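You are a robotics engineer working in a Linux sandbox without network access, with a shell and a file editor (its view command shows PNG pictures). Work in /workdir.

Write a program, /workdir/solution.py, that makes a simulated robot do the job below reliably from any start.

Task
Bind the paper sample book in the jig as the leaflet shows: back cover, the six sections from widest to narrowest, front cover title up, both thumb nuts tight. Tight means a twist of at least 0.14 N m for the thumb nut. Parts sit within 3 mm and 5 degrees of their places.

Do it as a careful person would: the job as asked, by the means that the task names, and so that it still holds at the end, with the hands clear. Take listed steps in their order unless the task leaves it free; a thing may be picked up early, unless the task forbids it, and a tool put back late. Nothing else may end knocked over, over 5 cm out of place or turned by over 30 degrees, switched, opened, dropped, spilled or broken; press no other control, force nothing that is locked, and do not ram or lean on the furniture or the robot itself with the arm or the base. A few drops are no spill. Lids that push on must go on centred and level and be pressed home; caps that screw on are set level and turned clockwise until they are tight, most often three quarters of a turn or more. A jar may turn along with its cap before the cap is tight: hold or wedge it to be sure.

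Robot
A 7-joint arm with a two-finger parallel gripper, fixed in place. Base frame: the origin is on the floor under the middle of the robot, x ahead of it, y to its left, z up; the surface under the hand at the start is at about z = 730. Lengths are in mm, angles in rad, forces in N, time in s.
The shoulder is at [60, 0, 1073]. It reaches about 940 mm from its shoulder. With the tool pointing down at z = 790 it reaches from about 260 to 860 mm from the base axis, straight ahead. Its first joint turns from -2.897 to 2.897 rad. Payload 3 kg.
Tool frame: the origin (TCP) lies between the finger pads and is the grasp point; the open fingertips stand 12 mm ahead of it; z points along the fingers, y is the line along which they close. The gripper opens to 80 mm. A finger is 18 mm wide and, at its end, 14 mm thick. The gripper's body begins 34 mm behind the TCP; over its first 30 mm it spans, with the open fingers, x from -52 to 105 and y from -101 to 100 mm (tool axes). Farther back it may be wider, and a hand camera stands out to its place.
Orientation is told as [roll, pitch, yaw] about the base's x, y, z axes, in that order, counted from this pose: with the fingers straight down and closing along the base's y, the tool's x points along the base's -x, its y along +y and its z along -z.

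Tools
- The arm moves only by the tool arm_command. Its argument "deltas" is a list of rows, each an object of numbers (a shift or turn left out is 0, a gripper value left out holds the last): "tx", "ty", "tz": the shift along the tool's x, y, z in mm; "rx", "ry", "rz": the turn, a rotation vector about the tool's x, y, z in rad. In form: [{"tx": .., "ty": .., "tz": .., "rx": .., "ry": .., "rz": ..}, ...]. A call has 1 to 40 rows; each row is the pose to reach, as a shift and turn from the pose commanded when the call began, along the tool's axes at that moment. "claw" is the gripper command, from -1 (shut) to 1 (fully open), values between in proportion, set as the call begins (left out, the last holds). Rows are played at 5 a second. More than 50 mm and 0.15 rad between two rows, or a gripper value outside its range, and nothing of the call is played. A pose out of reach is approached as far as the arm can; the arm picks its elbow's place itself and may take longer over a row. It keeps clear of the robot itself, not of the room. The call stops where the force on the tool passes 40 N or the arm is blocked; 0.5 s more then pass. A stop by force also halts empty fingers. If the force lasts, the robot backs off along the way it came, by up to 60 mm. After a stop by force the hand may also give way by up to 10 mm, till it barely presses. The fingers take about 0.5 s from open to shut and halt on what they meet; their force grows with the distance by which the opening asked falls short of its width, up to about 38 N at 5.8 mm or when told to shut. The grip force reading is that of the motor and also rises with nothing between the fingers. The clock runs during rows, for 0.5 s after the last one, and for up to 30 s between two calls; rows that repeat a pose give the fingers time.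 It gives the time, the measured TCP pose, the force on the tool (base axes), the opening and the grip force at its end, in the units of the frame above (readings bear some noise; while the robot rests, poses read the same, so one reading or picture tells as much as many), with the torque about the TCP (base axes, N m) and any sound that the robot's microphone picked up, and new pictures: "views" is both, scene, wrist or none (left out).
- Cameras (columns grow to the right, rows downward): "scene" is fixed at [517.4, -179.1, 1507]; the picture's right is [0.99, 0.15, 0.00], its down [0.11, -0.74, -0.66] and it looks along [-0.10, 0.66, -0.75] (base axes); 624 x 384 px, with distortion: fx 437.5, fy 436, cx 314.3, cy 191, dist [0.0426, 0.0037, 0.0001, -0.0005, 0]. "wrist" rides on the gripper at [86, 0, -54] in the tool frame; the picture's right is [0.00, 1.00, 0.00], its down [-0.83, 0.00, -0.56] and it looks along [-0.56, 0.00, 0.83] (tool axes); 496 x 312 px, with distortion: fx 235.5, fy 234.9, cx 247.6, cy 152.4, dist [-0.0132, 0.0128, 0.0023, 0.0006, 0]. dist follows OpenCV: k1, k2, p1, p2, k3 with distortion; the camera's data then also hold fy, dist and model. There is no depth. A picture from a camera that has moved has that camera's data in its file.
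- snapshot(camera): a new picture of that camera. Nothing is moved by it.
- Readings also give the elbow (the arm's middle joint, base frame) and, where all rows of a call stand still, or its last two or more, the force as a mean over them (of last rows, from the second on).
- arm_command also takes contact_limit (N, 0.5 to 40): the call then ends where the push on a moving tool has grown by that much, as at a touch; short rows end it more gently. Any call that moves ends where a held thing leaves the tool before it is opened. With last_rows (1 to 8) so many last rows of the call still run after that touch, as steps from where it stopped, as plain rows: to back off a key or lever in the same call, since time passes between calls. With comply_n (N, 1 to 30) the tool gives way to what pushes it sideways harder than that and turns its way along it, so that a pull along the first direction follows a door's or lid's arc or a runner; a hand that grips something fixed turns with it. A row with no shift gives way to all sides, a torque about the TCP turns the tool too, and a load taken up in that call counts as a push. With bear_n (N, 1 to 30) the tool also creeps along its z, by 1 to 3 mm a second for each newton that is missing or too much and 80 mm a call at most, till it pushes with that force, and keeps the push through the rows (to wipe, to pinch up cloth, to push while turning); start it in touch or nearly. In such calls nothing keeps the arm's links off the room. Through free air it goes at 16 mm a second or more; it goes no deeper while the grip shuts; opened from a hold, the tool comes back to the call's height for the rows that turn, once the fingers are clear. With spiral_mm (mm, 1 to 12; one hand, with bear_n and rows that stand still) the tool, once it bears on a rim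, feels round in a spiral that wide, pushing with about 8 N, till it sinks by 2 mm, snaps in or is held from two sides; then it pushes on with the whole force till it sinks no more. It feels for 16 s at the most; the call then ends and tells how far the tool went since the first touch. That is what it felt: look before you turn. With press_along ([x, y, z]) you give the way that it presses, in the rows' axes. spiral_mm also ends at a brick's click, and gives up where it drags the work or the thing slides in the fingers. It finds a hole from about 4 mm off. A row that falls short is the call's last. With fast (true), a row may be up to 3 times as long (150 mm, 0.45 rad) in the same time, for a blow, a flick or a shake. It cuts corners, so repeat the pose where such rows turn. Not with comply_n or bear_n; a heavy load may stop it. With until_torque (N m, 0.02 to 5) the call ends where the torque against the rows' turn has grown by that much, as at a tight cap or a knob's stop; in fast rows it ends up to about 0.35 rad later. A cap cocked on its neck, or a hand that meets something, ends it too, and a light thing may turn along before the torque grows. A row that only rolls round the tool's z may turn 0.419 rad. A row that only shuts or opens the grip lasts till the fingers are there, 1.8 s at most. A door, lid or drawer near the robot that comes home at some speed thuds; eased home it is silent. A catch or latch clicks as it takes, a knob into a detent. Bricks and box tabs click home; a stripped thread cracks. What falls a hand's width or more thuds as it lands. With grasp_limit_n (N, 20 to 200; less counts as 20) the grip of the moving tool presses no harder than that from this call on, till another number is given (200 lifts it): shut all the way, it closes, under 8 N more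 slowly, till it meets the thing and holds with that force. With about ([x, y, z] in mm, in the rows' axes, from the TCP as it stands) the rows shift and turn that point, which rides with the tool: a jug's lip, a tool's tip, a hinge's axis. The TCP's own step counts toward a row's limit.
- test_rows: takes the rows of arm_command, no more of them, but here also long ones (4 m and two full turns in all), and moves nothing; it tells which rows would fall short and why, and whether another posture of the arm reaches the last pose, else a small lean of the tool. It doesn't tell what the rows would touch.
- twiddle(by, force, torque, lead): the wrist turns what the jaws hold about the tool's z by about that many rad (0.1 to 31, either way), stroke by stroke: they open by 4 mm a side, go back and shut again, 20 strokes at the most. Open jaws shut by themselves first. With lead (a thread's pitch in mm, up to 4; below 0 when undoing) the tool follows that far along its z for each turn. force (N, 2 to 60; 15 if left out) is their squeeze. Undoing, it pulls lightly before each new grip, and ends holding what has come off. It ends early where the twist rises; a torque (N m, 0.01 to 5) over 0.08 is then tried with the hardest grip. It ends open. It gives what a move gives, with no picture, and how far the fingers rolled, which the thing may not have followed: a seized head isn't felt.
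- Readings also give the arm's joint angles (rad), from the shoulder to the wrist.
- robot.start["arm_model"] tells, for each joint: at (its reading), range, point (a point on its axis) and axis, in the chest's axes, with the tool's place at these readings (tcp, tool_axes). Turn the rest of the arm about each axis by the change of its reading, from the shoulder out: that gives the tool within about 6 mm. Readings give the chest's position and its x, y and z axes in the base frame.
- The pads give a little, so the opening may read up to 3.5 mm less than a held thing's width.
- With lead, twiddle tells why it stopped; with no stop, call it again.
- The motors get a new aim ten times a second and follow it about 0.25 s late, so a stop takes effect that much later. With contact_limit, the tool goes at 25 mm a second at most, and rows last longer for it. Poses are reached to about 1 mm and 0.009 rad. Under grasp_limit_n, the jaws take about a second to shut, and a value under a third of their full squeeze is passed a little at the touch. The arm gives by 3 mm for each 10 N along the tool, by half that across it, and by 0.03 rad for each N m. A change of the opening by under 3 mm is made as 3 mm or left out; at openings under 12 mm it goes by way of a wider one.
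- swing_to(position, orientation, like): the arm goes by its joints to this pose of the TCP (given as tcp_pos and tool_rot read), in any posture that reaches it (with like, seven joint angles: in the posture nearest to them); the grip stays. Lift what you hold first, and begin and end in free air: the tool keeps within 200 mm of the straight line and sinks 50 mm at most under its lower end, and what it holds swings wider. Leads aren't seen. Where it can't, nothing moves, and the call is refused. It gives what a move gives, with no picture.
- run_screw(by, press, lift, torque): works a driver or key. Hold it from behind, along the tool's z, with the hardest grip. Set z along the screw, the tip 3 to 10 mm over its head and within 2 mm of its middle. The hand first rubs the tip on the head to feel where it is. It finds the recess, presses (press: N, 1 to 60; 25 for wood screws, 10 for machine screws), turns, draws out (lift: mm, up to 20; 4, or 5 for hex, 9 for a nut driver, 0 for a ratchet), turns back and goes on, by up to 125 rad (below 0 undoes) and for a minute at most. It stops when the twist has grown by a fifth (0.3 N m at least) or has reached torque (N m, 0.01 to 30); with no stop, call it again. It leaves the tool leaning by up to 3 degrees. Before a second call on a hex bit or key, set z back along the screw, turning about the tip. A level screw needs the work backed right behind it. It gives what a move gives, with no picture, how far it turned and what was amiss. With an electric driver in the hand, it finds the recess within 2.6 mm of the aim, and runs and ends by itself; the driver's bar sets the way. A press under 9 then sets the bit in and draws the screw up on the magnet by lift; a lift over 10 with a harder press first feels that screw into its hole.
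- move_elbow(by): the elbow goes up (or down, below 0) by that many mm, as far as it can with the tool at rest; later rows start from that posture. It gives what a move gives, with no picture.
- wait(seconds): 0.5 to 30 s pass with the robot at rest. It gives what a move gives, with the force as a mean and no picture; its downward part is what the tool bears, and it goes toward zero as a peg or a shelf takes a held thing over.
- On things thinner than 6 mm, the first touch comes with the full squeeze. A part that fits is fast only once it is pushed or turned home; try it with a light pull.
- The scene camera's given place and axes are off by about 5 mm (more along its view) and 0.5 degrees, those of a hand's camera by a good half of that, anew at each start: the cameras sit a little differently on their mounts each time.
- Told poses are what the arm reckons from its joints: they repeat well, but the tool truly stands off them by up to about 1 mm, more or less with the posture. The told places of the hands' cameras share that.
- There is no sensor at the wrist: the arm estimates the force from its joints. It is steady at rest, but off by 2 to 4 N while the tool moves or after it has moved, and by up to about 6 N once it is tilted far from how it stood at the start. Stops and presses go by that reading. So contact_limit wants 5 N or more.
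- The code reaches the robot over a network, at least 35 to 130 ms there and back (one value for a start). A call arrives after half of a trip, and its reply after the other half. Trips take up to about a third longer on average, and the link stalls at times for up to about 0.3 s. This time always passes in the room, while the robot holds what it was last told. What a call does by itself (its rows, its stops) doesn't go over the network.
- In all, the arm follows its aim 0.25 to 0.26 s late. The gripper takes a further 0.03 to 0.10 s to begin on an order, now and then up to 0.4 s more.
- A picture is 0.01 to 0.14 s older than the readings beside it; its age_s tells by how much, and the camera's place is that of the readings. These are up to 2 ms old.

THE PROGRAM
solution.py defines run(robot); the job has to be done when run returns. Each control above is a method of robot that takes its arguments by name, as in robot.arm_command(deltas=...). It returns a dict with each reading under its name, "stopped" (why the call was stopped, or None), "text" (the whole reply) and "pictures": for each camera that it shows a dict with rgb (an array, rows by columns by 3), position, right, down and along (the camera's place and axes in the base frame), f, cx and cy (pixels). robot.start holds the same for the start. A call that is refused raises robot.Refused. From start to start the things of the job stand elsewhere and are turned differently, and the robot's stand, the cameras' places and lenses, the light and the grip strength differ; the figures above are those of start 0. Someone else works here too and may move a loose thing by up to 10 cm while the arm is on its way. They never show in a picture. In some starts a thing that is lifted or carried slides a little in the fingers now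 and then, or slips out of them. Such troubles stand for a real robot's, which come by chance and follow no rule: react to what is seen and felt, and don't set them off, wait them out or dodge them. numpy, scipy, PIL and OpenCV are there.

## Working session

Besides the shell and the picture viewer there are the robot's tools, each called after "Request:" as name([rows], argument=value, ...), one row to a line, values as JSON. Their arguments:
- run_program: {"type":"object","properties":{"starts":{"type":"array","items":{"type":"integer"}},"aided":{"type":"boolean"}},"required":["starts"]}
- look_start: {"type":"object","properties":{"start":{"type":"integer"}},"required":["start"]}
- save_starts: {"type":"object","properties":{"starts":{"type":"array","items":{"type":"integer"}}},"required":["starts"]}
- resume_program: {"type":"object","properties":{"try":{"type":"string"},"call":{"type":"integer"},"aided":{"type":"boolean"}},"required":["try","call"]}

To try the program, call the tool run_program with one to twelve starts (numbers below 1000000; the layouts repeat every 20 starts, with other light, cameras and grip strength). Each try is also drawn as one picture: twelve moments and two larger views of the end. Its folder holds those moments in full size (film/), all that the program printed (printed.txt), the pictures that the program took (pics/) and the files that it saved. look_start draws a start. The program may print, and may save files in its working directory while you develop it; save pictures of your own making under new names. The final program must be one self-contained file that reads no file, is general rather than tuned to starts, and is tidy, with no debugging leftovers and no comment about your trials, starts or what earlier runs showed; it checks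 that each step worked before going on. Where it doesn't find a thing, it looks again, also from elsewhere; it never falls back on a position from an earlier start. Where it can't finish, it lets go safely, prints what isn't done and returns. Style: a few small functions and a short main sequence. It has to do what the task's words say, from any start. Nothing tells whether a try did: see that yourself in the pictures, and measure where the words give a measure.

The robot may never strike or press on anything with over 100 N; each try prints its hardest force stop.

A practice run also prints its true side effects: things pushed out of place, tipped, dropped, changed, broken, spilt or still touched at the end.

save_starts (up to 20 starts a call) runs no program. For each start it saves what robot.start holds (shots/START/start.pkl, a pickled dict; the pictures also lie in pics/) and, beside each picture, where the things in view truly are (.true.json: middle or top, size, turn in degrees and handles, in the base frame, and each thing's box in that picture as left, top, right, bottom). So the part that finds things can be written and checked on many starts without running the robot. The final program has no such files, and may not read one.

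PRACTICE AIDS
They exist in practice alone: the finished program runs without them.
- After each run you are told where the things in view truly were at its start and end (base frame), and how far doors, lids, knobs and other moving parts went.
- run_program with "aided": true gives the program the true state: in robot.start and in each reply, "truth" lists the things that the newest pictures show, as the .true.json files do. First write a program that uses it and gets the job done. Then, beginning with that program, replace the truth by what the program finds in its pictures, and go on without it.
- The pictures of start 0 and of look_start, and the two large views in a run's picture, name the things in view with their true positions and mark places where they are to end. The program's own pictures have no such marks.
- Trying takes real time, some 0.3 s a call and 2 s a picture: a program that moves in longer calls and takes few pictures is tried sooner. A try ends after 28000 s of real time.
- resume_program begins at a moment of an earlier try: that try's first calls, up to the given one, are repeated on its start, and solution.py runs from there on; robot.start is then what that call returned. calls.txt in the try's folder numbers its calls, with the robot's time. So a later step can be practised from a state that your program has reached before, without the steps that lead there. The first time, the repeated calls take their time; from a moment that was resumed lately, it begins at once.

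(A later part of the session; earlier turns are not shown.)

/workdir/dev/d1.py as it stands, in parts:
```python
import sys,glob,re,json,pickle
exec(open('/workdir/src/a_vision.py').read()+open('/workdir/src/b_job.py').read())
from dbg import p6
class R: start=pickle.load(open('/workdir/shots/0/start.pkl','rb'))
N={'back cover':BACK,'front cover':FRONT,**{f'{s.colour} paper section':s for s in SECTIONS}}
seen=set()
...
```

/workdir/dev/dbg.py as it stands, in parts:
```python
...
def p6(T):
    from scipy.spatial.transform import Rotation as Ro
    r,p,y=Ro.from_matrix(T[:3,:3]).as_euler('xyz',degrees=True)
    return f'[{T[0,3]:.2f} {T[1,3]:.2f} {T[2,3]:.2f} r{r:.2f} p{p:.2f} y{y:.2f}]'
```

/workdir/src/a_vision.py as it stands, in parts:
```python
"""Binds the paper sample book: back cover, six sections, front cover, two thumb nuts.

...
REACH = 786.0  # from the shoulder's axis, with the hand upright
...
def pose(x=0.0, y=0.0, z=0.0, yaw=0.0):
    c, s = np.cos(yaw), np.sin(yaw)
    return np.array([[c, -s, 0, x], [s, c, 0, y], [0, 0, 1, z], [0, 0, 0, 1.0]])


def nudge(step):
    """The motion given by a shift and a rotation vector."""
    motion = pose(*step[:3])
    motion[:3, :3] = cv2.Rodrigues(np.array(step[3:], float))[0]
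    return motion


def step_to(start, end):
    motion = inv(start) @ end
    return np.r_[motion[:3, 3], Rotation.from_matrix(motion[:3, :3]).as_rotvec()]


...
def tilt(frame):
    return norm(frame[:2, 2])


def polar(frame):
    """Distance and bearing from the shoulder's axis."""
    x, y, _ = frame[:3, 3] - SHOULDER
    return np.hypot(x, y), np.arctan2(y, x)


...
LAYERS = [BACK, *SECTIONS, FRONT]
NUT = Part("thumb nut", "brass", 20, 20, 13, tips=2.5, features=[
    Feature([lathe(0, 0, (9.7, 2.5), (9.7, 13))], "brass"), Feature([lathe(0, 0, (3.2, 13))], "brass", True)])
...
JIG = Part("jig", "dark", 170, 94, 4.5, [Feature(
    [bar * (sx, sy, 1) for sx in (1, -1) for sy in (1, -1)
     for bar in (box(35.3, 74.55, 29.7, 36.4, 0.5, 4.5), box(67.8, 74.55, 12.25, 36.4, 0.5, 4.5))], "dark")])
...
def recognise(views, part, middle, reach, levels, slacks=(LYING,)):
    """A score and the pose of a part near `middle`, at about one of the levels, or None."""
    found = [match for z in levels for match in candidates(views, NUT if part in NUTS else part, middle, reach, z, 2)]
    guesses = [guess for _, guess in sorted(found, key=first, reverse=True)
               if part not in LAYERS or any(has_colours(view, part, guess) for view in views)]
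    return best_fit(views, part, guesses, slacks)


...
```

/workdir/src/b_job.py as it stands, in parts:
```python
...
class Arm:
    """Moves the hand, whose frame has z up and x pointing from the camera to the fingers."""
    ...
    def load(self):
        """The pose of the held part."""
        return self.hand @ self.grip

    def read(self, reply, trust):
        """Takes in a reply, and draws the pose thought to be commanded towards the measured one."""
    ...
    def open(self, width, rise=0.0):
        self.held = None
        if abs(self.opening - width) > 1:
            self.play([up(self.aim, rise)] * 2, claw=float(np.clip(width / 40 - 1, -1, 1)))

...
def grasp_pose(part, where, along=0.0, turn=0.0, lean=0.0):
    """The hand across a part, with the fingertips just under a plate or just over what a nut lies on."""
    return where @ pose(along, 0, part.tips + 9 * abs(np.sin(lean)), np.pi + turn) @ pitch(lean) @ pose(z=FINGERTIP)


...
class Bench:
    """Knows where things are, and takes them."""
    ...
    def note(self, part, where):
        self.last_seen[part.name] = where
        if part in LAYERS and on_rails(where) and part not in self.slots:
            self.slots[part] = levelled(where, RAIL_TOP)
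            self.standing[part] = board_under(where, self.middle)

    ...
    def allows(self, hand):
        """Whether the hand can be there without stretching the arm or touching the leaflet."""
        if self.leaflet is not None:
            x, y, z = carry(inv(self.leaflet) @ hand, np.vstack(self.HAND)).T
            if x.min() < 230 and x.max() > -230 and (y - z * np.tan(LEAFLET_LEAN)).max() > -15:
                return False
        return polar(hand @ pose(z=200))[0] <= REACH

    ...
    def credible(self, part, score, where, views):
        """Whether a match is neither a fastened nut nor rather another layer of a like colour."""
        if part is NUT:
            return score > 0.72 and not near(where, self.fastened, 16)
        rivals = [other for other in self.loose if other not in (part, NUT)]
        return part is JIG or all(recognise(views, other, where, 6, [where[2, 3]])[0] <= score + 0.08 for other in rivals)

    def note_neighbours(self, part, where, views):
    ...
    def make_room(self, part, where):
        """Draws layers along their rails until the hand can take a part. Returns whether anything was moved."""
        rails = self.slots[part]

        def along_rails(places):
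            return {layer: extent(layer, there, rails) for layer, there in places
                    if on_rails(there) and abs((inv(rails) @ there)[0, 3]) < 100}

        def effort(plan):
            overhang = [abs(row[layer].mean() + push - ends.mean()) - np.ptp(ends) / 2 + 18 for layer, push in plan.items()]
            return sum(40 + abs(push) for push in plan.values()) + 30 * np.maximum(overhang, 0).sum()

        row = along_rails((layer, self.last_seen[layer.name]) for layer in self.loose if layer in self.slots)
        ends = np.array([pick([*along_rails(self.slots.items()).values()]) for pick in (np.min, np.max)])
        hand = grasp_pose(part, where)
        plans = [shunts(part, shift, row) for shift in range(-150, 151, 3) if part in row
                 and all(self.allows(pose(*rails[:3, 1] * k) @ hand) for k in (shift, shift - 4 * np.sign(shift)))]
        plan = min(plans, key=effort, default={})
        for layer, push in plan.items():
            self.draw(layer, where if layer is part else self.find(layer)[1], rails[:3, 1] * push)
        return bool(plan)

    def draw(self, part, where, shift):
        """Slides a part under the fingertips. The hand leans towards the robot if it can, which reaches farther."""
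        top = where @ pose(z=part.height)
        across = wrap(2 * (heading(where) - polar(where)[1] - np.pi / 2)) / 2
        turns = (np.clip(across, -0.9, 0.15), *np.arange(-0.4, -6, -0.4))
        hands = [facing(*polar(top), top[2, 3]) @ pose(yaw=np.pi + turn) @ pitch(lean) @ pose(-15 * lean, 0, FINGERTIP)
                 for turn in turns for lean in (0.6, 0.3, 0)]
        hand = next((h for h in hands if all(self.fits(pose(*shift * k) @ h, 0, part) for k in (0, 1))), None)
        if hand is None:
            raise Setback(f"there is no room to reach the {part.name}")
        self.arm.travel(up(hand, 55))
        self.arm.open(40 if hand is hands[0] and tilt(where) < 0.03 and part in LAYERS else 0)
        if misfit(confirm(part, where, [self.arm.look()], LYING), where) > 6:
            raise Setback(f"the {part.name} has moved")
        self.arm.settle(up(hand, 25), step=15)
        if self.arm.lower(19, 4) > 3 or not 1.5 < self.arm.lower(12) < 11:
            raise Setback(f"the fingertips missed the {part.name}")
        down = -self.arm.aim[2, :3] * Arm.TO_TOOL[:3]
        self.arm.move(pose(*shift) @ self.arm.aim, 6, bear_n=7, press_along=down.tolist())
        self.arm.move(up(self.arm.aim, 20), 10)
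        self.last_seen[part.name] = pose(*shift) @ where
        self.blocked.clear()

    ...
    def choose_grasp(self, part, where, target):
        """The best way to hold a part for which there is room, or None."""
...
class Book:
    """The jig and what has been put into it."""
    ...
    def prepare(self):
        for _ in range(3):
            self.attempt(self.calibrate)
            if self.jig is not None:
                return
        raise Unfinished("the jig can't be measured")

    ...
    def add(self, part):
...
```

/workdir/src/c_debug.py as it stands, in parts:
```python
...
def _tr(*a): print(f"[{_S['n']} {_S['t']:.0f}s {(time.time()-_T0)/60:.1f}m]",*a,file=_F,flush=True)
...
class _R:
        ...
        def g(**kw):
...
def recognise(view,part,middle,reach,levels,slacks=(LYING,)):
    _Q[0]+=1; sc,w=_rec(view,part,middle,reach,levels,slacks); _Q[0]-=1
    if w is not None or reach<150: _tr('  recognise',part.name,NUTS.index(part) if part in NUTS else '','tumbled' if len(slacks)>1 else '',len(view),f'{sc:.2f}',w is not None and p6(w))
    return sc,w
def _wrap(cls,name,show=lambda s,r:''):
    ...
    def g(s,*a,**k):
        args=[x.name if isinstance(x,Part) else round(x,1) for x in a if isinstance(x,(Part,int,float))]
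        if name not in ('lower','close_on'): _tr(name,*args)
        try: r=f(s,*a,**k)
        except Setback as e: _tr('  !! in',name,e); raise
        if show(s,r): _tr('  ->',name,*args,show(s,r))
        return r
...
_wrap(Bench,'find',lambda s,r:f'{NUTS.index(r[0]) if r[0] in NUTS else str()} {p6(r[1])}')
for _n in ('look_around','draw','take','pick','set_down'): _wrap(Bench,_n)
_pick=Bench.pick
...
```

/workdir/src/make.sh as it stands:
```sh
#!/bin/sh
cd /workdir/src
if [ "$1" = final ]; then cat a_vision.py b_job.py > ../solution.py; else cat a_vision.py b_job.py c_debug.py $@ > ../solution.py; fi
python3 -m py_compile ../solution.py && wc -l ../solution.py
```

```bash
cd /workdir/src; python3 - <<'EOF'
def sub(s,old,new):
    assert s.count(old)==1,(s.count(old),old)
    return s.replace(old,new)
def between(s,i,j,new):
    x=s.index(i); y=s.index(j,x); return s[:x]+new+s[y:]
s=open('b_job.py').read()
s=between(s,"        def effort(plan):","        hand = grasp_pose(part, where)\n        plans",'''        def effort(plan):
            middles = np.array([row[layer].mean() + push for layer, push in plan.items()])
            overhang = abs(middles - middles.clip(np.min(ends) + 18, np.max(ends) - 18))
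            return sum(40 + abs(push) for push in plan.values()) + 30 * overhang.sum()

        row = along_rails((layer, self.last_seen[layer.name]) for layer in self.loose if layer in self.slots)
        ends = list(along_rails(self.slots.items()).values())
''')
s=sub(s,'''        """Whether the hand can be there without stretching the arm or touching the leaflet."""''','''        """Whether the hand can be there without stretching the arm, folding the wrist or touching the leaflet."""''')
s=sub(s,'''        return polar(hand @ pose(z=200))[0] <= REACH''','''        wrist = polar(hand @ pose(z=200))[0]
        return 200 + 2.3 * (polar(hand)[0] - wrist) <= wrist <= REACH''')
s=sub(s,'''        rivals = [other for other in self.loose if other not in (part, NUT)]
        return part is JIG or all(recognise(views, other, where, 6, [where[2, 3]])[0] <= score + 0.08 for other in rivals)
''','''        rivals = [other for other in self.loose if other not in (part, NUT) and part is not JIG]
        return all(recognise(views, other, where, 6, [where[2, 3]])[0] <= score + 0.08 for other in rivals)
''')
s=sub(s,'''        self.arm.open(40 if hand is hands[0] and tilt(where) < 0.03 and part in LAYERS else 0)''','''        self.arm.open(40 if any(hand is h for h in hands[:3]) and tilt(where) < 0.03 and part in LAYERS else 0)''')
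open('b_job.py','w').write(s)
c=open('c_debug.py').read()
c=sub(c,"for _n in ('look_around','draw','take','pick','set_down'): _wrap(Bench,_n)","""for _n in ('look_around','take','pick','set_down','lay_flat','make_room'): _wrap(Bench,_n)
_draw=Bench.draw
def _draw2(s,p,w,sh): _tr('draw',p.name,sh); return _draw(s,p,w,sh)
Bench.draw=_draw2
_carved=carved; _bf=best_fit
def best_fit(views,part,guesses,slacks):
    top=not _Q[0]; _Q[0]+=1; sc,w=_bf(views,part,guesses,slacks); _Q[0]-=1
    if top and guesses: _tr('  carved',part.name,[p6(g) for g in guesses],f'{sc:.2f}',w is not None and p6(w))
    return sc,w""")
c=sub(c,"if w is not None or reach<150:","if w is not None or 10<reach<150:")
open('c_debug.py','w').write(c)
EOF
cat > drops2.py <<'EOF'
_play=Arm.play; _dropped=set(); _drng=np.random.default_rng(); _carry=[None]
_fetch=Book.fetch
def _fetch2(s,part,target,hidden=()):
    _fetch(s,part,target,hidden); _carry[0]=None
    if part.name not in _dropped:
        _dropped.add(part.name)
        if _drng.random()<0.85: _carry[0]=(target[:2,3].copy(),_drng.random()<0.6)
Book.fetch=_fetch2
def _play2(s,frames,trust=0.6,**o):
    if s.held and _carry[0] is not None:
        goal,rest=_carry[0]
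        if norm((frames[-1]@s.grip)[:2,3]-goal)<=3 and len(frames)>1:
            _carry[0]=None; part=s.held
            if rest: frames=frames[:-1]+[pose(*_drng.normal(0,1.5,2))@frames[-1]]*2
            else: frames=frames[:-1]+[frames[-2]@nudge(step_to(frames[-2],frames[-1])*_drng.uniform(0.3,0.8)),frames[-1]]
            _play(s,frames[:-1],trust,**o)
            s.held=None; _tr('DROP',part.name,'at rest' if rest else 'moving',p6(s.load))
            _play(s,frames[-1:]*2,claw=float(min(1,(part.width+8)/40-1)))
            s.held=part
            return _play(s,[s.aim]*2,claw=-1.0)
    return _play(s,frames,trust,**o)
Arm.play=_play2
TRIES=4
def _run(robot):
    arm=Arm(robot); book=Book(arm,Bench(arm)); book.prepare()
    try:
        for part in LAYERS: book.add(part)
    except Unfinished as e: print('STOPPED',e)
EOF
./make.sh drops2.py; cd ../dev; cat > tmp4.py <<'EOF'
import sys,json,glob,pickle,types
src=open('/workdir/src/a_vision.py').read()+open('/workdir/src/b_job.py').read()
M=types.ModuleType('M'); sys.modules['M']=M; exec(src,M.__dict__)
import numpy as np
names={'back cover':M.BACK,'front cover':M.FRONT,**{p.name.replace(' section',' paper section'):p for p in M.SECTIONS}}
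for st in range(20):
    T={}
    for f in glob.glob(f'/workdir/shots/{st}/pics/*.true.json'):
        for t in json.load(open(f))['things']: T[t['name']]=t
    b=M.Bench.__new__(M.Bench); b.leaflet=None; b.last_seen={}; b.loose=[*M.LAYERS,M.NUT]; b.slots={}; b.standing={}; b.blocked=[]
    b.middle=M.pose(*T['binding jig']['centre'][:2],730)
    for n,p in names.items():
        if n in T: b.note(p,M.pose(*T[n]['centre'][:2],749,np.radians(T[n]['yaw'])))
    log=[]
    b.find=lambda p:(p,b.last_seen[p.name],[])
    def draw(p,w,sh):
        b.last_seen[p.name]=M.pose(*sh)@w@M.pose(yaw=np.random.normal(0,0.05)); s=b.slots[M.BACK]; u=(np.linalg.inv(s)@b.last_seen[p.name])
        log.append(f"{p.name[:3]}{(sh@b.slots[p][:3,1]):+.0f}"+(f"(u{u[1,3]:.0f})" if abs(u[0,3])<100 else ''))
    b.draw=draw
    for p in M.LAYERS:
        if p.name not in b.last_seen: continue
        for k in range(6):
            w=b.last_seen[p.name]; g=b.choose_grasp(p,w,b.middle)
            if g is not None and g[0]==g[2]==0: break
            log.append('|'+p.name[:3]+':')
            if not b.make_room(p,w): log.append('STUCK'); break
        b.loose.remove(p)
    print(st,len(b.slots),' '.join(log))
EOF
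python3 tmp4.py
```

```text
1380 ../solution.py
0 8 |gre: red-13(u146) gre-18(u217) |yel: yel-9(u76)
1 8 |gre: yel-43(u42) red-70(u89) gre-75(u160) |yel: yel-24(u18)
2 8 |gre: yel-70(u15) red-96(u62) gre-102(u133) |yel: red+23(u85) |pin: pin-27
3 8 |gre: gre-6(u229)
4 8 |gre: yel-52(u33) red-79(u80) gre-84(u151) |yel: yel-24(u9)
5 8 |gre: red-19(u140) gre-24(u211) |yel: red+17(u157)
6 8 
7 8 |gre: yel-67(u18) red-94(u65) gre-99(u136) |yel: red+31(u96) |pin: pin-42
8 8 |gre: red-3(u155) gre-9(u226)
9 8 |gre: yel-88(u-3) red-115(u44) gre-120(u115) |yel: red+25(u69)
10 8 |gre: red-28(u131) gre-33(u202) |yel: yel-27(u58)
11 8 |gre: yel-70(u15) red-97(u62) gre-102(u133) |yel: yel-24(u-9)
12 8 
13 8 |gre: yel-4(u82) red-31(u129) gre-36(u200) |yel: yel-21(u61)
14 8 |gre: yel-40(u45) red-67(u92) gre-72(u163) |yel: red+23(u115)
15 8 |gre: yel-43(u42) red-70(u89) gre-75(u160) |yel: red+24(u113)
16 8 |gre: yel-49(u36) red-76(u83) gre-81(u154) |yel: yel-24(u12)
17 8 
18 8 |gre: yel-68(u18) red-94(u65) gre-99(u136) |yel: yel-21(u-3)
19 8 |gre: yel-31(u54) red-58(u101) gre-63(u172) |yel: red+23(u125)
```

Request:
run_program(starts=[209,211,222,226], aided=true)

```text
start 209: the program ran to its end; ended at 1099 s after 710 calls; force stops 0; side effects: none; picture: runs/022_start209/film.png
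truly, at the start (base frame, mm): binding jig middle [354.0, 608.0, 739.0], turned -45.0 degrees; back cover middle [89.0, 702.0, 775.0], turned -53.0 degrees; blue paper section middle [580.0, 426.0, 752.0], turned -32.0 degrees; green paper section middle [276.0, 845.0, 752.0], turned -53.0 degrees; yellow paper section middle [157.0, 754.0, 752.0], turned -53.0 degrees; orange paper section middle [502.0, 302.0, 752.0], turned -32.0 degrees; pink paper section middle [623.0, 493.0, 752.0], turned -32.0 degrees; red paper section middle [216.0, 799.0, 752.0], turned -53.0 degrees; front cover middle [539.0, 361.0, 751.0], turned -32.0 degrees; thumb nut middle [224.0, 684.0, 745.0], turned -53.0 degrees; thumb nut middle [470.0, 432.0, 745.0], turned -32.0 degrees; right paper board middle [545.0, 408.0, 739.0], turned -32.0 degrees
truly, at the end (base frame, mm): binding jig middle [354.0, 608.0, 739.0], turned -45.0 degrees; back cover middle [354.0, 608.0, 770.0], turned -45.0 degrees; blue paper section middle [355.0, 609.0, 751.0], turned -45.0 degrees; green paper section middle [356.0, 610.0, 757.0], turned -45.0 degrees; yellow paper section middle [358.0, 613.0, 763.0], turned -45.0 degrees; orange paper section middle [359.0, 614.0, 769.0], turned -45.0 degrees; pink paper section middle [361.0, 615.0, 775.0], turned -45.0 degrees; red paper section middle [362.0, 617.0, 781.0], turned -45.0 degrees; front cover middle [363.0, 617.0, 786.0], turned -45.0 degrees; thumb nut middle [224.0, 684.0, 745.0], turned -53.0 degrees; left paper board middle [194.0, 757.0, 739.0], turned -53.0 degrees; right paper board middle [545.0, 408.0, 739.0], turned -32.0 degrees; sample book leaflet middle [628.0, 725.0, 863.0], turned -45.0 degrees
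Setback: the back cover slipped out of the fingers
Setback: the yellow section slipped out of the fingers
Setback: the orange section slipped out of the fingers
Setback: the pink section slipped out of the fingers
Setback: the front cover slipped out of the fingers

start 211: the program ran to its end; ended at 939 s after 665 calls; force stops 0; side effects: none; picture: runs/022_start211/film.png
truly, at the start (base frame, mm): binding jig middle [389.0, 573.0, 739.0], turned -45.0 degrees; back cover middle [123.0, 660.0, 775.0], turned -36.0 degrees; blue paper section middle [615.0, 380.0, 752.0], turned -54.0 degrees; green paper section middle [262.0, 850.0, 752.0], turned -36.0 degrees; yellow paper section middle [173.0, 729.0, 752.0], turned -36.0 degrees; orange paper section middle [498.0, 294.0, 752.0], turned -54.0 degrees; pink paper section middle [680.0, 428.0, 752.0], turned -54.0 degrees; red paper section middle [217.0, 788.0, 752.0], turned -36.0 degrees; front cover middle [554.0, 335.0, 751.0], turned -54.0 degrees; thumb nut middle [258.0, 681.0, 745.0], turned -36.0 degrees; thumb nut middle [515.0, 425.0, 745.0], turned -54.0 degrees; left paper board middle [208.0, 742.0, 739.0], turned -36.0 degrees
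truly, at the end (base frame, mm): binding jig middle [389.0, 573.0, 739.0], turned -45.0 degrees; back cover middle [390.0, 573.0, 770.0], turned -45.0 degrees; blue paper section middle [390.0, 574.0, 751.0], turned -45.0 degrees; green paper section middle [391.0, 575.0, 757.0], turned -45.0 degrees; yellow paper section middle [393.0, 576.0, 763.0], turned -45.0 degrees; orange paper section middle [395.0, 578.0, 769.0], turned -45.0 degrees; pink paper section middle [396.0, 579.0, 775.0], turned -45.0 degrees; red paper section middle [397.0, 581.0, 781.0], turned -45.0 degrees; front cover middle [399.0, 582.0, 786.0], turned -45.0 degrees; thumb nut middle [257.0, 681.0, 745.0], turned -36.0 degrees; thumb nut middle [515.0, 425.0, 745.0], turned -54.0 degrees; left paper board middle [208.0, 742.0, 739.0], turned -36.0 degrees; right paper board middle [576.0, 376.0, 739.0], turned -54.0 degrees; sample book leaflet middle [596.0, 768.0, 863.0], turned -44.0 degrees
Setback: the back cover slipped out of the fingers
Setback: the blue section slipped out of the fingers
Setback: the yellow section slipped out of the fingers
Setback: the orange section slipped out of the fingers
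Setback: the pink section slipped out of the fingers
Setback: the red section slipped out of the fingers
Setback: the front cover slipped out of the fingers

start 222: the program ran to its end; ended at 1423 s after 847 calls; force stops 0; side effects: none; picture: runs/022_start222/film.png
truly, at the start (base frame, mm): binding jig middle [495.0, 537.0, 739.0], turned -45.0 degrees; back cover middle [226.0, 655.0, 775.0], turned -54.0 degrees; blue paper section middle [692.0, 362.0, 752.0], turned -50.0 degrees; green paper section middle [417.0, 792.0, 752.0], turned -54.0 degrees; yellow paper section middle [295.0, 704.0, 752.0], turned -54.0 degrees; orange paper section middle [580.0, 269.0, 752.0], turned -50.0 degrees; pink paper section middle [754.0, 413.0, 752.0], turned -50.0 degrees; red paper section middle [355.0, 747.0, 752.0], turned -54.0 degrees; front cover middle [634.0, 313.0, 751.0], turned -50.0 degrees; thumb nut middle [372.0, 633.0, 745.0], turned -85.0 degrees; thumb nut middle [589.0, 401.0, 745.0], turned -50.0 degrees; right paper board middle [653.0, 356.0, 739.0], turned -50.0 degrees
truly, at the end (base frame, mm): binding jig middle [495.0, 537.0, 739.0], turned -45.0 degrees; back cover middle [495.0, 538.0, 770.0], turned -45.0 degrees; blue paper section middle [495.0, 539.0, 751.0], turned 135.0 degrees; green paper section middle [496.0, 540.0, 757.0], turned -45.0 degrees; yellow paper section middle [498.0, 541.0, 763.0], turned -45.0 degrees; orange paper section middle [500.0, 543.0, 769.0], turned -45.0 degrees; pink paper section middle [501.0, 544.0, 775.0], turned -45.0 degrees; red paper section middle [502.0, 545.0, 781.0], turned -45.0 degrees; front cover middle [505.0, 548.0, 786.0], turned -45.0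 degrees; thumb nut middle [372.0, 633.0, 745.0], turned -85.0 degrees; thumb nut middle [589.0, 401.0, 745.0], turned -50.0 degrees; left paper board middle [332.0, 706.0, 739.0], turned -54.0 degrees; right paper board middle [653.0, 356.0, 739.0], turned -50.0 degrees; sample book leaflet middle [696.0, 739.0, 863.0], turned -45.0 degrees
Setback: the back cover slipped out of the fingers
Setback: the blue section slipped out of the fingers
Setback: the green section slipped out of the fingers
Setback: the yellow section slipped out of the fingers
Setback: the orange section slipped out of the fingers
Setback: the red section slipped out of the fingers

start 226: the program ran to its end; ended at 968 s after 702 calls; force stops 0; side effects: none; picture: runs/022_start226/film.png
truly, at the start (base frame, mm): binding jig middle [570.0, 105.0, 739.0], turned 36.0 degrees; back cover middle [453.0, 392.0, 775.0], turned -92.0 degrees; blue paper section middle [599.0, -156.0, 752.0], turned -103.0 degrees; green paper section middle [687.0, 382.0, 752.0], turned -92.0 degrees; yellow paper section middle [538.0, 388.0, 752.0], turned -92.0 degrees; orange paper section middle [457.0, -124.0, 752.0], turned -103.0 degrees; pink paper section middle [677.0, -174.0, 752.0], turned -103.0 degrees; red paper section middle [612.0, 385.0, 752.0], turned -92.0 degrees; front cover middle [525.0, -139.0, 751.0], turned -103.0 degrees; thumb nut middle [544.0, 292.0, 745.0], turned -92.0 degrees; thumb nut middle [567.0, -50.0, 745.0], turned -103.0 degrees; right paper board middle [570.0, -129.0, 739.0], turned -103.0 degrees
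truly, at the end (base frame, mm): binding jig middle [570.0, 105.0, 739.0], turned 36.0 degrees; back cover middle [570.0, 105.0, 770.0], turned -144.0 degrees; blue paper section middle [571.0, 105.0, 751.0], turned -144.0 degrees; green paper section middle [571.0, 103.0, 757.0], turned -144.0 degrees; yellow paper section middle [573.0, 101.0, 763.0], turned -144.0 degrees; orange paper section middle [574.0, 100.0, 769.0], turned 36.0 degrees; pink paper section middle [575.0, 98.0, 775.0], turned 36.0 degrees; red paper section middle [577.0, 96.0, 781.0], turned -144.0 degrees; front cover middle [578.0, 94.0, 786.0], turned -144.0 degrees; thumb nut middle [545.0, 292.0, 745.0], turned -92.0 degrees; left paper board middle [568.0, 367.0, 739.0], turned -92.0 degrees; right paper board middle [570.0, -129.0, 739.0], turned -103.0 degrees; sample book leaflet middle [863.0, 139.0, 863.0], turned -89.0 degrees
Setback: the back cover slipped out of the fingers
Setback: the blue section slipped out of the fingers
Setback: the green section slipped out of the fingers
Setback: the yellow section slipped out of the fingers
Setback: the orange section slipped out of the fingers
Setback: the pink section slipped out of the fingers
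Setback: the red section slipped out of the fingers
Setback: the front cover slipped out of the fingers
```

```bash
cd /workdir/runs; for s in 209 211 222 226; do echo "== $s"; grep -E "DROP|TRUE|lay_flat|set_down|\] draw|way_out|!!|carved|-> holds|grasp|passed its|EXTRA" 022_start$s/trace.txt | awk '/TRUE/{ if(p>0){print; p--}; next } /DROP|lay_flat|set_down|\] draw/{p=1} {print}' | grep -v -E "slipped out|-> holds.*True|thud" | sed -E 's/ section//g; s/seat.*//; s/ paper//' | cut -c1-150; done
```

```text
== 209
[76 102s 3.8m]   -> holds back cover False 
[94 129s 5.0m]   carved back cover ['[343.14 608.84 749.42 r-41.94 p1.76 y-45.70]'] 0.87 [345.17 611.19 749.12 r-5.17 p2.38 y-45.34]
[173 249s 9.7m] draw yellow [-70.04 -53.31  -0.  ]
[188 280s 10.8m]     TRUE yellow (89.0, 703.0, 752.0) -48.0 0
[191 283s 10.9m] draw red [-91.52 -69.66  -0.  ]
[201 308s 11.9m] draw green [-95.48 -72.68  -0.  ]
[206 314s 12.1m]     TRUE yellow (87.0, 702.0, 752.0) -50.0 0
[262 394s 15.2m] draw red [18.63 14.12  0.  ]
[277 423s 16.1m]     TRUE red (141.0, 743.0, 752.0) -57.0 0
[290 443s 16.9m] DROP yellow at rest [355.13 610.08 814.20 r0.07 p-0.19 y-45.12]
[297 451s 17.2m]     TRUE yellow (356.0, 611.0, 789.0) -47.0 30
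[300 453s 17.3m]   -> holds yellow False 
[318 481s 18.4m]   carved yellow ['[357.48 615.04 781.77 r-63.21 p1.50 y133.42]'] 0.96 [357.53 612.54 786.66 r30.29 p-1.42 y-47.34]
[372 562s 21.6m] DROP orange at rest [361.18 616.76 811.50 r-0.02 p-0.20 y-44.79]
[379 571s 21.9m]     TRUE orange (359.0, 615.0, 786.0) -45.0 59
[382 573s 21.9m]   -> holds orange False 
[402 604s 23.1m]   carved orange ['[361.99 618.32 778.58 r80.53 p1.00 y-45.29]'] 0.78 [360.56 617.47 785.32 r59.42 p0.04 y-44.90]
[402 604s 23.1m] lay_flat orange
[420 653s 24.7m]     TRUE orange (505.0, 306.0, 752.0) -32.0 0
[462 706s 26.8m] draw pink [-19.3  -30.39  -0.  ]
[478 741s 28.0m]     TRUE pink (605.0, 466.0, 752.0) -30.0 0
[491 761s 28.9m] DROP pink moving [367.79 610.43 811.26 r0.11 p-0.09 y-44.13]
[499 770s 29.2m]     TRUE pink (366.0, 609.0, 790.0) -45.0 55
[502 772s 29.4m]   -> holds pink False 
[521 801s 30.7m]   carved pink ['[368.95 608.96 788.82 r55.50 p-0.43 y-44.76]'] 0.87 [367.55 611.37 788.51 r55.13 p0.12 y-44.78]
[521 801s 30.7m] lay_flat pink
[540 859s 32.9m]     TRUE pink (602.0, 464.0, 752.0) 150.0 0
[632 979s 37.8m] DROP front cover at rest [363.48 622.29 809.99 r0.09 p-0.14 y-44.92]
[639 987s 38.2m]     TRUE front cover (361.0, 619.0, 795.0) -45.0 37
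[642 990s 38.3m]   -> holds front cover False 
[661 1018s 39.3m]   carved front cover ['[365.35 617.97 794.01 r52.18 p-0.80 y-44.80]'] 0.90 [361.80 620.13 793.63 r36.92 p0.12 y-44.80]
[661 1018s 39.3m] lay_flat front cover
[679 1059s 40.8m]     TRUE front cover (541.0, 364.0, 751.0) -33.0 0
== 211
[69 91s 3.6m] DROP back cover moving [372.20 578.16 818.61 r-0.04 p0.18 y-44.47]
[76 101s 4.0m]     TRUE back cover (378.0, 577.0, 776.0) -44.0 6
[79 103s 4.1m]   -> holds back cover False 
[97 129s 5.3m]   carved back cover ['[373.76 573.46 748.93 r41.11 p-1.26 y135.06]'] 0.86 [375.82 576.02 749.00 r-5.57 p2.38 y-44.45]
[151 207s 8.3m] DROP blue moving [398.18 565.11 812.68 r0.31 p0.19 y-45.23]
[158 216s 8.5m]     TRUE blue (389.0, 556.0, 752.0) -44.0 0
[161 218s 8.6m]   -> holds blue False 
[167 224s 8.9m]   grasp [0.   0.   0.15]
[176 239s 9.4m] set_down
[187 256s 10.2m]     TRUE blue (615.0, 381.0, 752.0) -54.0 0
[234 315s 12.5m] draw yellow [-41.4  -56.79  -0.  ]
[249 346s 13.7m]     TRUE yellow (133.0, 673.0, 752.0) -38.0 0
[252 348s 13.8m] draw red [-57.29 -78.57  -0.  ]
[262 371s 14.6m] draw green [-60.09 -82.42  -0.  ]
[266 375s 14.8m]     TRUE red (161.0, 711.0, 752.0) -36.0 0
[324 452s 18.0m] draw yellow [-12.37 -16.97  -0.  ]
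[339 483s 19.1m]     TRUE yellow (122.0, 657.0, 752.0) -38.0 0
[352 502s 19.9m] DROP yellow moving [378.43 581.60 820.06 r-0.07 p0.10 y-44.62]
[359 510s 20.3m]     TRUE yellow (374.0, 576.0, 763.0) -46.0 0
[362 512s 20.4m]   -> holds yellow False 
[414 583s 23.1m] DROP orange at rest [392.68 577.72 811.92 r0.29 p-0.17 y-45.28]
[421 592s 23.3m]     TRUE orange (396.0, 578.0, 785.0) -45.0 53
[424 594s 23.4m]   -> holds orange False 
[443 623s 24.6m]   carved orange ['[397.38 584.32 772.97 r83.68 p-0.77 y-45.68]'] 0.83 [397.53 579.91 783.46 r52.93 p-0.12 y-45.05]
[443 623s 24.6m] lay_flat orange
[461 674s 26.4m]     TRUE orange (501.0, 296.0, 752.0) -53.0 0
[510 738s 29.4m] DROP pink moving [407.31 571.44 813.19 r0.03 p0.30 y-45.36]
[517 746s 29.7m]     TRUE pink (395.0, 560.0, 775.0) -45.0 0
[520 748s 29.9m]   -> holds pink False 
[574 817s 33.1m] DROP red moving [388.06 585.02 811.23 r-0.16 p0.11 y-45.09]
[581 825s 33.5m]     TRUE red (386.0, 584.0, 791.0) -45.0 38
[584 828s 33.6m]   -> holds red False 
[602 854s 34.8m]   carved red ['[387.82 587.79 784.01 r75.87 p-1.00 y-45.36]'] 0.55 False
[655 930s 37.9m] DROP front cover at rest [398.42 582.01 813.05 r0.15 p0.12 y-45.26]
[662 937s 38.2m]     TRUE front cover (399.0, 582.0, 786.0) -45.0 0
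== 222
[67 92s 3.5m] DROP back cover at rest [496.37 536.59 819.32 r0.20 p0.05 y-45.06]
[74 100s 3.8m]     TRUE back cover (495.0, 538.0, 770.0) -45.0 0
[93 132s 5.2m] DROP blue at rest [496.83 539.30 811.71 r-0.01 p0.11 y-45.34]
[100 141s 5.6m]     TRUE blue (505.0, 548.0, 776.0) -45.0 90
[103 143s 5.7m]   -> holds blue False 
[121 173s 6.9m]   carved blue ['[523.23 525.14 787.45 r88.03 p-11.38 y135.17]'] 0.55 False
[184 294s 10.9m]   carved blue ['[510.30 543.55 778.88 r-86.86 p-8.93 y135.15]'] 0.55 False
[204 341s 12.5m]   carved blue ['[518.78 531.29 796.56 r86.03 p-5.58 y134.16]'] 0.55 False
[223 382s 14.2m]   carved blue ['[524.94 524.44 788.53 r85.68 p-11.57 y135.20]'] 0.55 False
[248 439s 15.9m]   carved blue ['[530.39 516.90 791.77 r84.77 p-13.98 y132.70]'] 0.55 False
[272 489s 18.0m]   carved blue ['[523.60 531.17 784.34 r-86.35 p-15.12 y131.09]'] 0.55 False
[291 537s 19.8m]   carved blue ['[500.18 545.46 781.67 r89.68 p-3.83 y134.78]'] 0.57 [502.52 545.21 775.80 r89.95 p-0.02 y135.01]
[291 537s 19.9m] lay_flat blue
[307 587s 21.6m]     TRUE blue (689.0, 359.0, 752.0) -50.0 180
[356 655s 24.0m] draw yellow [-57.21 -40.86  -0.  ]
[371 686s 25.0m]     TRUE yellow (238.0, 664.0, 752.0) -56.0 0
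[374 688s 25.1m] draw red [-78.88 -56.33  -0.  ]
[384 711s 25.9m] draw green [-83.01 -59.28  -0.  ]
[389 717s 26.1m]     TRUE red (276.0, 692.0, 752.0) -54.0 0
[413 760s 28.0m] DROP green moving [485.74 553.82 812.32 r-0.17 p0.12 y-46.24]
[421 769s 28.3m]     TRUE green (484.0, 550.0, 778.0) -47.0 58
[424 772s 28.4m]   -> holds green False 
[442 801s 29.9m]   carved green ['[485.54 551.51 775.93 r56.76 p-0.23 y-47.36]'] 0.84 [486.20 552.23 776.03 r58.46 p-0.02 y-47.37]
[442 801s 30.0m] lay_flat green
[459 859s 32.1m]     TRUE green (330.0, 731.0, 752.0) 126.0 0
[501 919s 34.8m] draw yellow [-17.1  -12.19  -0.  ]
[516 950s 35.7m]     TRUE yellow (221.0, 653.0, 752.0) -55.0 0
[529 969s 36.4m] DROP yellow moving [477.71 550.56 812.72 r0.04 p0.05 y-45.81]
[536 977s 36.6m]     TRUE yellow (472.0, 549.0, 763.0) -45.0 0
[539 979s 36.7m]   -> holds yellow False 
[598 1061s 40.2m] DROP orange moving [507.01 518.83 813.07 r0.12 p0.04 y-45.74]
[605 1070s 40.5m]     TRUE orange (504.0, 518.0, 769.0) -46.0 0
[608 1072s 40.5m]   -> holds orange False 
[653 1129s 42.6m] draw pink [-20.77 -17.25  -0.  ]
[669 1163s 43.5m]     TRUE pink (734.0, 397.0, 752.0) -50.0 0
[721 1230s 45.9m] DROP red at rest [500.80 546.56 812.00 r-0.19 p-0.03 y-45.36]
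[728 1237s 46.1m]     TRUE red (503.0, 545.0, 791.0) -45.0 33
[731 1240s 46.2m]   -> holds red False 
[750 1269s 47.2m]   carved red ['[504.76 547.11 785.50 r55.87 p-0.30 y-45.40]'] 0.96 [504.19 545.96 788.15 r33.11 p0.02 y-44.88]
[750 1269s 47.3m] lay_flat red
[768 1318s 48.9m]     TRUE red (272.0, 690.0, 752.0) 125.0 0
[795 1358s 51.5m] EXTRA arm_command {'the tool went since the first touch': [-2.2, -1.5, -6.8]}
[836 1414s 55.3m] EXTRA arm_command {'the tool went since the first touch': [-0.2, -0.3, -12.3]}
== 226
[70 97s 3.6m] DROP back cover at rest [573.18 107.21 817.68 r-0.21 p-0.11 y-144.29]
[77 104s 3.9m]     TRUE back cover (573.0, 106.0, 773.0) -144.0 2
[80 106s 4.0m]   -> holds back cover False 
[144 204s 7.8m] DROP blue at rest [570.40 105.58 811.14 r0.08 p0.01 y-144.36]
[151 212s 8.1m]     TRUE blue (571.0, 104.0, 751.0) -144.0 0
[166 229s 8.8m] draw red [-15.94   0.67  -0.  ]
[176 248s 9.4m] draw green [-20.98   0.88  -0.  ]
[180 251s 9.5m]     TRUE red (596.0, 385.0, 752.0) -92.0 0
[204 291s 11.0m] DROP green at rest [571.81 103.99 811.46 r-0.16 p-0.24 y-144.43]
[211 298s 11.2m]     TRUE green (571.0, 101.0, 788.0) -144.0 21
[214 300s 11.3m]   -> holds green False 
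[232 326s 12.3m]   carved green ['[574.25 100.63 778.14 r67.38 p-2.13 y-144.00]'] 0.85 [572.03 100.73 785.04 r21.45 p-0.05 y-144.32]
[281 398s 15.1m] draw red [11.48 -0.51  0.  ]
[296 426s 16.0m]     TRUE red (605.0, 385.0, 752.0) -92.0 0
[309 445s 16.8m] DROP yellow moving [570.77 120.26 812.50 r0.15 p-0.11 y-140.58]
[316 453s 17.0m]     TRUE yellow (571.0, 118.0, 763.0) -141.0 0
[319 456s 17.2m]   -> holds yellow False 
[395 545s 21.2m] DROP orange moving [565.64 82.11 812.84 r0.44 p0.15 y-141.39]
[402 553s 21.5m]     TRUE orange (512.0, 156.0, 733.0) -145.0 180
[405 555s 21.6m]   -> holds orange False 
[411 560s 21.8m] way_out orange
[411 560s 21.8m]   -> way_out orange [ 0. 30.  0.]
[411 560s 21.8m] draw orange [ 0. 30.  0.]
[427 590s 22.7m]     TRUE orange (511.0, 185.0, 733.0) -145.0 180
[482 666s 25.3m] DROP pink moving [580.53 81.77 811.67 r0.31 p-0.20 y-141.62]
[490 673s 25.6m]     TRUE pink (608.0, 49.0, 733.0) -144.0 180
[493 676s 25.7m]   -> holds pink False 
[499 681s 26.0m] way_out pink
[499 681s 26.0m]   -> way_out pink [ 25.98 -15.     0.  ]
[499 681s 26.0m] draw pink [ 25.98 -15.     0.  ]
[515 713s 27.2m]     TRUE pink (632.0, 34.0, 733.0) -144.0 180
[518 715s 27.3m]   grasp [50.    3.14  0.3 ]
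[526 728s 27.7m] set_down
[538 746s 28.6m]     TRUE pink (676.0, -171.0, 752.0) -108.0 180
[596 820s 32.0m] DROP red at rest [576.46 95.43 811.92 r-0.02 p0.09 y-144.58]
[604 827s 32.3m]     TRUE red (575.0, 97.0, 791.0) -144.0 38
[607 829s 32.4m]   -> holds red False 
[625 856s 33.5m]   carved red ['[577.14 96.30 784.65 r62.45 p-1.04 y-143.42]'] 0.96 [576.19 96.09 788.74 r37.77 p-0.06 y-143.46]
[625 856s 33.5m] lay_flat red
[643 898s 35.3m]     TRUE pink (576.0, 96.0, 775.0) 36.0 180
[692 959s 37.7m] DROP front cover at rest [580.17 94.87 812.05 r-0.08 p0.17 y-144.59]
[699 966s 38.0m]     TRUE front cover (578.0, 94.0, 786.0) -144.0 0
```

```bash
cd /workdir/src; ls -la . old | head -60; cat make.sh; wc -l a_vision.py b_job.py
```

```text
.:
total 124
drwxr-xr-x  3 agent agent  4096 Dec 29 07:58 .
drwxr-xr-x 10 agent agent  4096 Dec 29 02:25 ..
-rw-r--r--  1 agent agent 24899 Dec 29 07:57 a_vision.py
-rw-r--r--  1 agent agent 35744 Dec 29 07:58 b_job.py
-rw-r--r--  1 agent agent  5032 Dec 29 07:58 c_debug.py
-rw-r--r--  1 agent agent  1223 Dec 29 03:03 check.py
-rw-r--r--  1 agent agent  1059 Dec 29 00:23 drops.py
-rw-r--r--  1 agent agent  1289 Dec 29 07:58 drops2.py
-rwxr-xr-x  1 agent agent   221 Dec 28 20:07 make.sh
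-rw-r--r--  1 agent agent  1231 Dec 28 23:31 nuttest.py
-rw-r--r--  1 agent agent   553 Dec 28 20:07 offs.py
drwxr-xr-x  2 agent agent  4096 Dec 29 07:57 old
-rw-r--r--  1 agent agent   282 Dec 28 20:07 quick.py
-rw-r--r--  1 agent agent   869 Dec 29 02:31 survey.py
-rw-r--r--  1 agent agent  1506 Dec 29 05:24 torque.py
-rw-r--r--  1 agent agent   875 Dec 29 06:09 verify.py

old:
total 380
drwxr-xr-x 2 agent agent  4096 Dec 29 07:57 .
drwxr-xr-x 3 agent agent  4096 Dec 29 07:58 ..
-rw-r--r-- 1 agent agent 19689 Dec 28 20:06 a_012.py
-rw-r--r-- 1 agent agent 20061 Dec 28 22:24 a_013.py
-rw-r--r-- 1 agent agent 20414 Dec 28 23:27 a_014.py
-rw-r--r-- 1 agent agent 21939 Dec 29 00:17 a_015.py
-rw-r--r-- 1 agent agent 22644 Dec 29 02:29 a_016.py
-rw-r--r-- 1 agent agent 23427 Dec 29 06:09 a_019.py
-rw-r--r-- 1 agent agent 23426 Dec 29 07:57 a_021.py
-rw-r--r-- 1 agent agent 20542 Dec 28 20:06 b_012.py
-rw-r--r-- 1 agent agent 23250 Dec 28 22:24 b_013.py
-rw-r--r-- 1 agent agent 28097 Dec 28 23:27 b_014.py
-rw-r--r-- 1 agent agent 30062 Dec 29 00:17 b_015.py
-rw-r--r-- 1 agent agent 30637 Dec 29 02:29 b_016.py
-rw-r--r-- 1 agent agent 32220 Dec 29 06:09 b_019.py
-rw-r--r-- 1 agent agent 32991 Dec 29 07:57 b_021.py
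-rw-r--r-- 1 agent agent  3627 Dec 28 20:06 c_012.py
-rw-r--r-- 1 agent agent  3883 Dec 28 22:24 c_013.py
#!/bin/sh
cd /workdir/src
if [ "$1" = final ]; then cat a_vision.py b_job.py > ../solution.py; else cat a_vision.py b_job.py c_debug.py $@ > ../solution.py; fi
python3 -m py_compile ../solution.py && wc -l ../solution.py
  546 a_vision.py
  719 b_job.py
 1265 total
```

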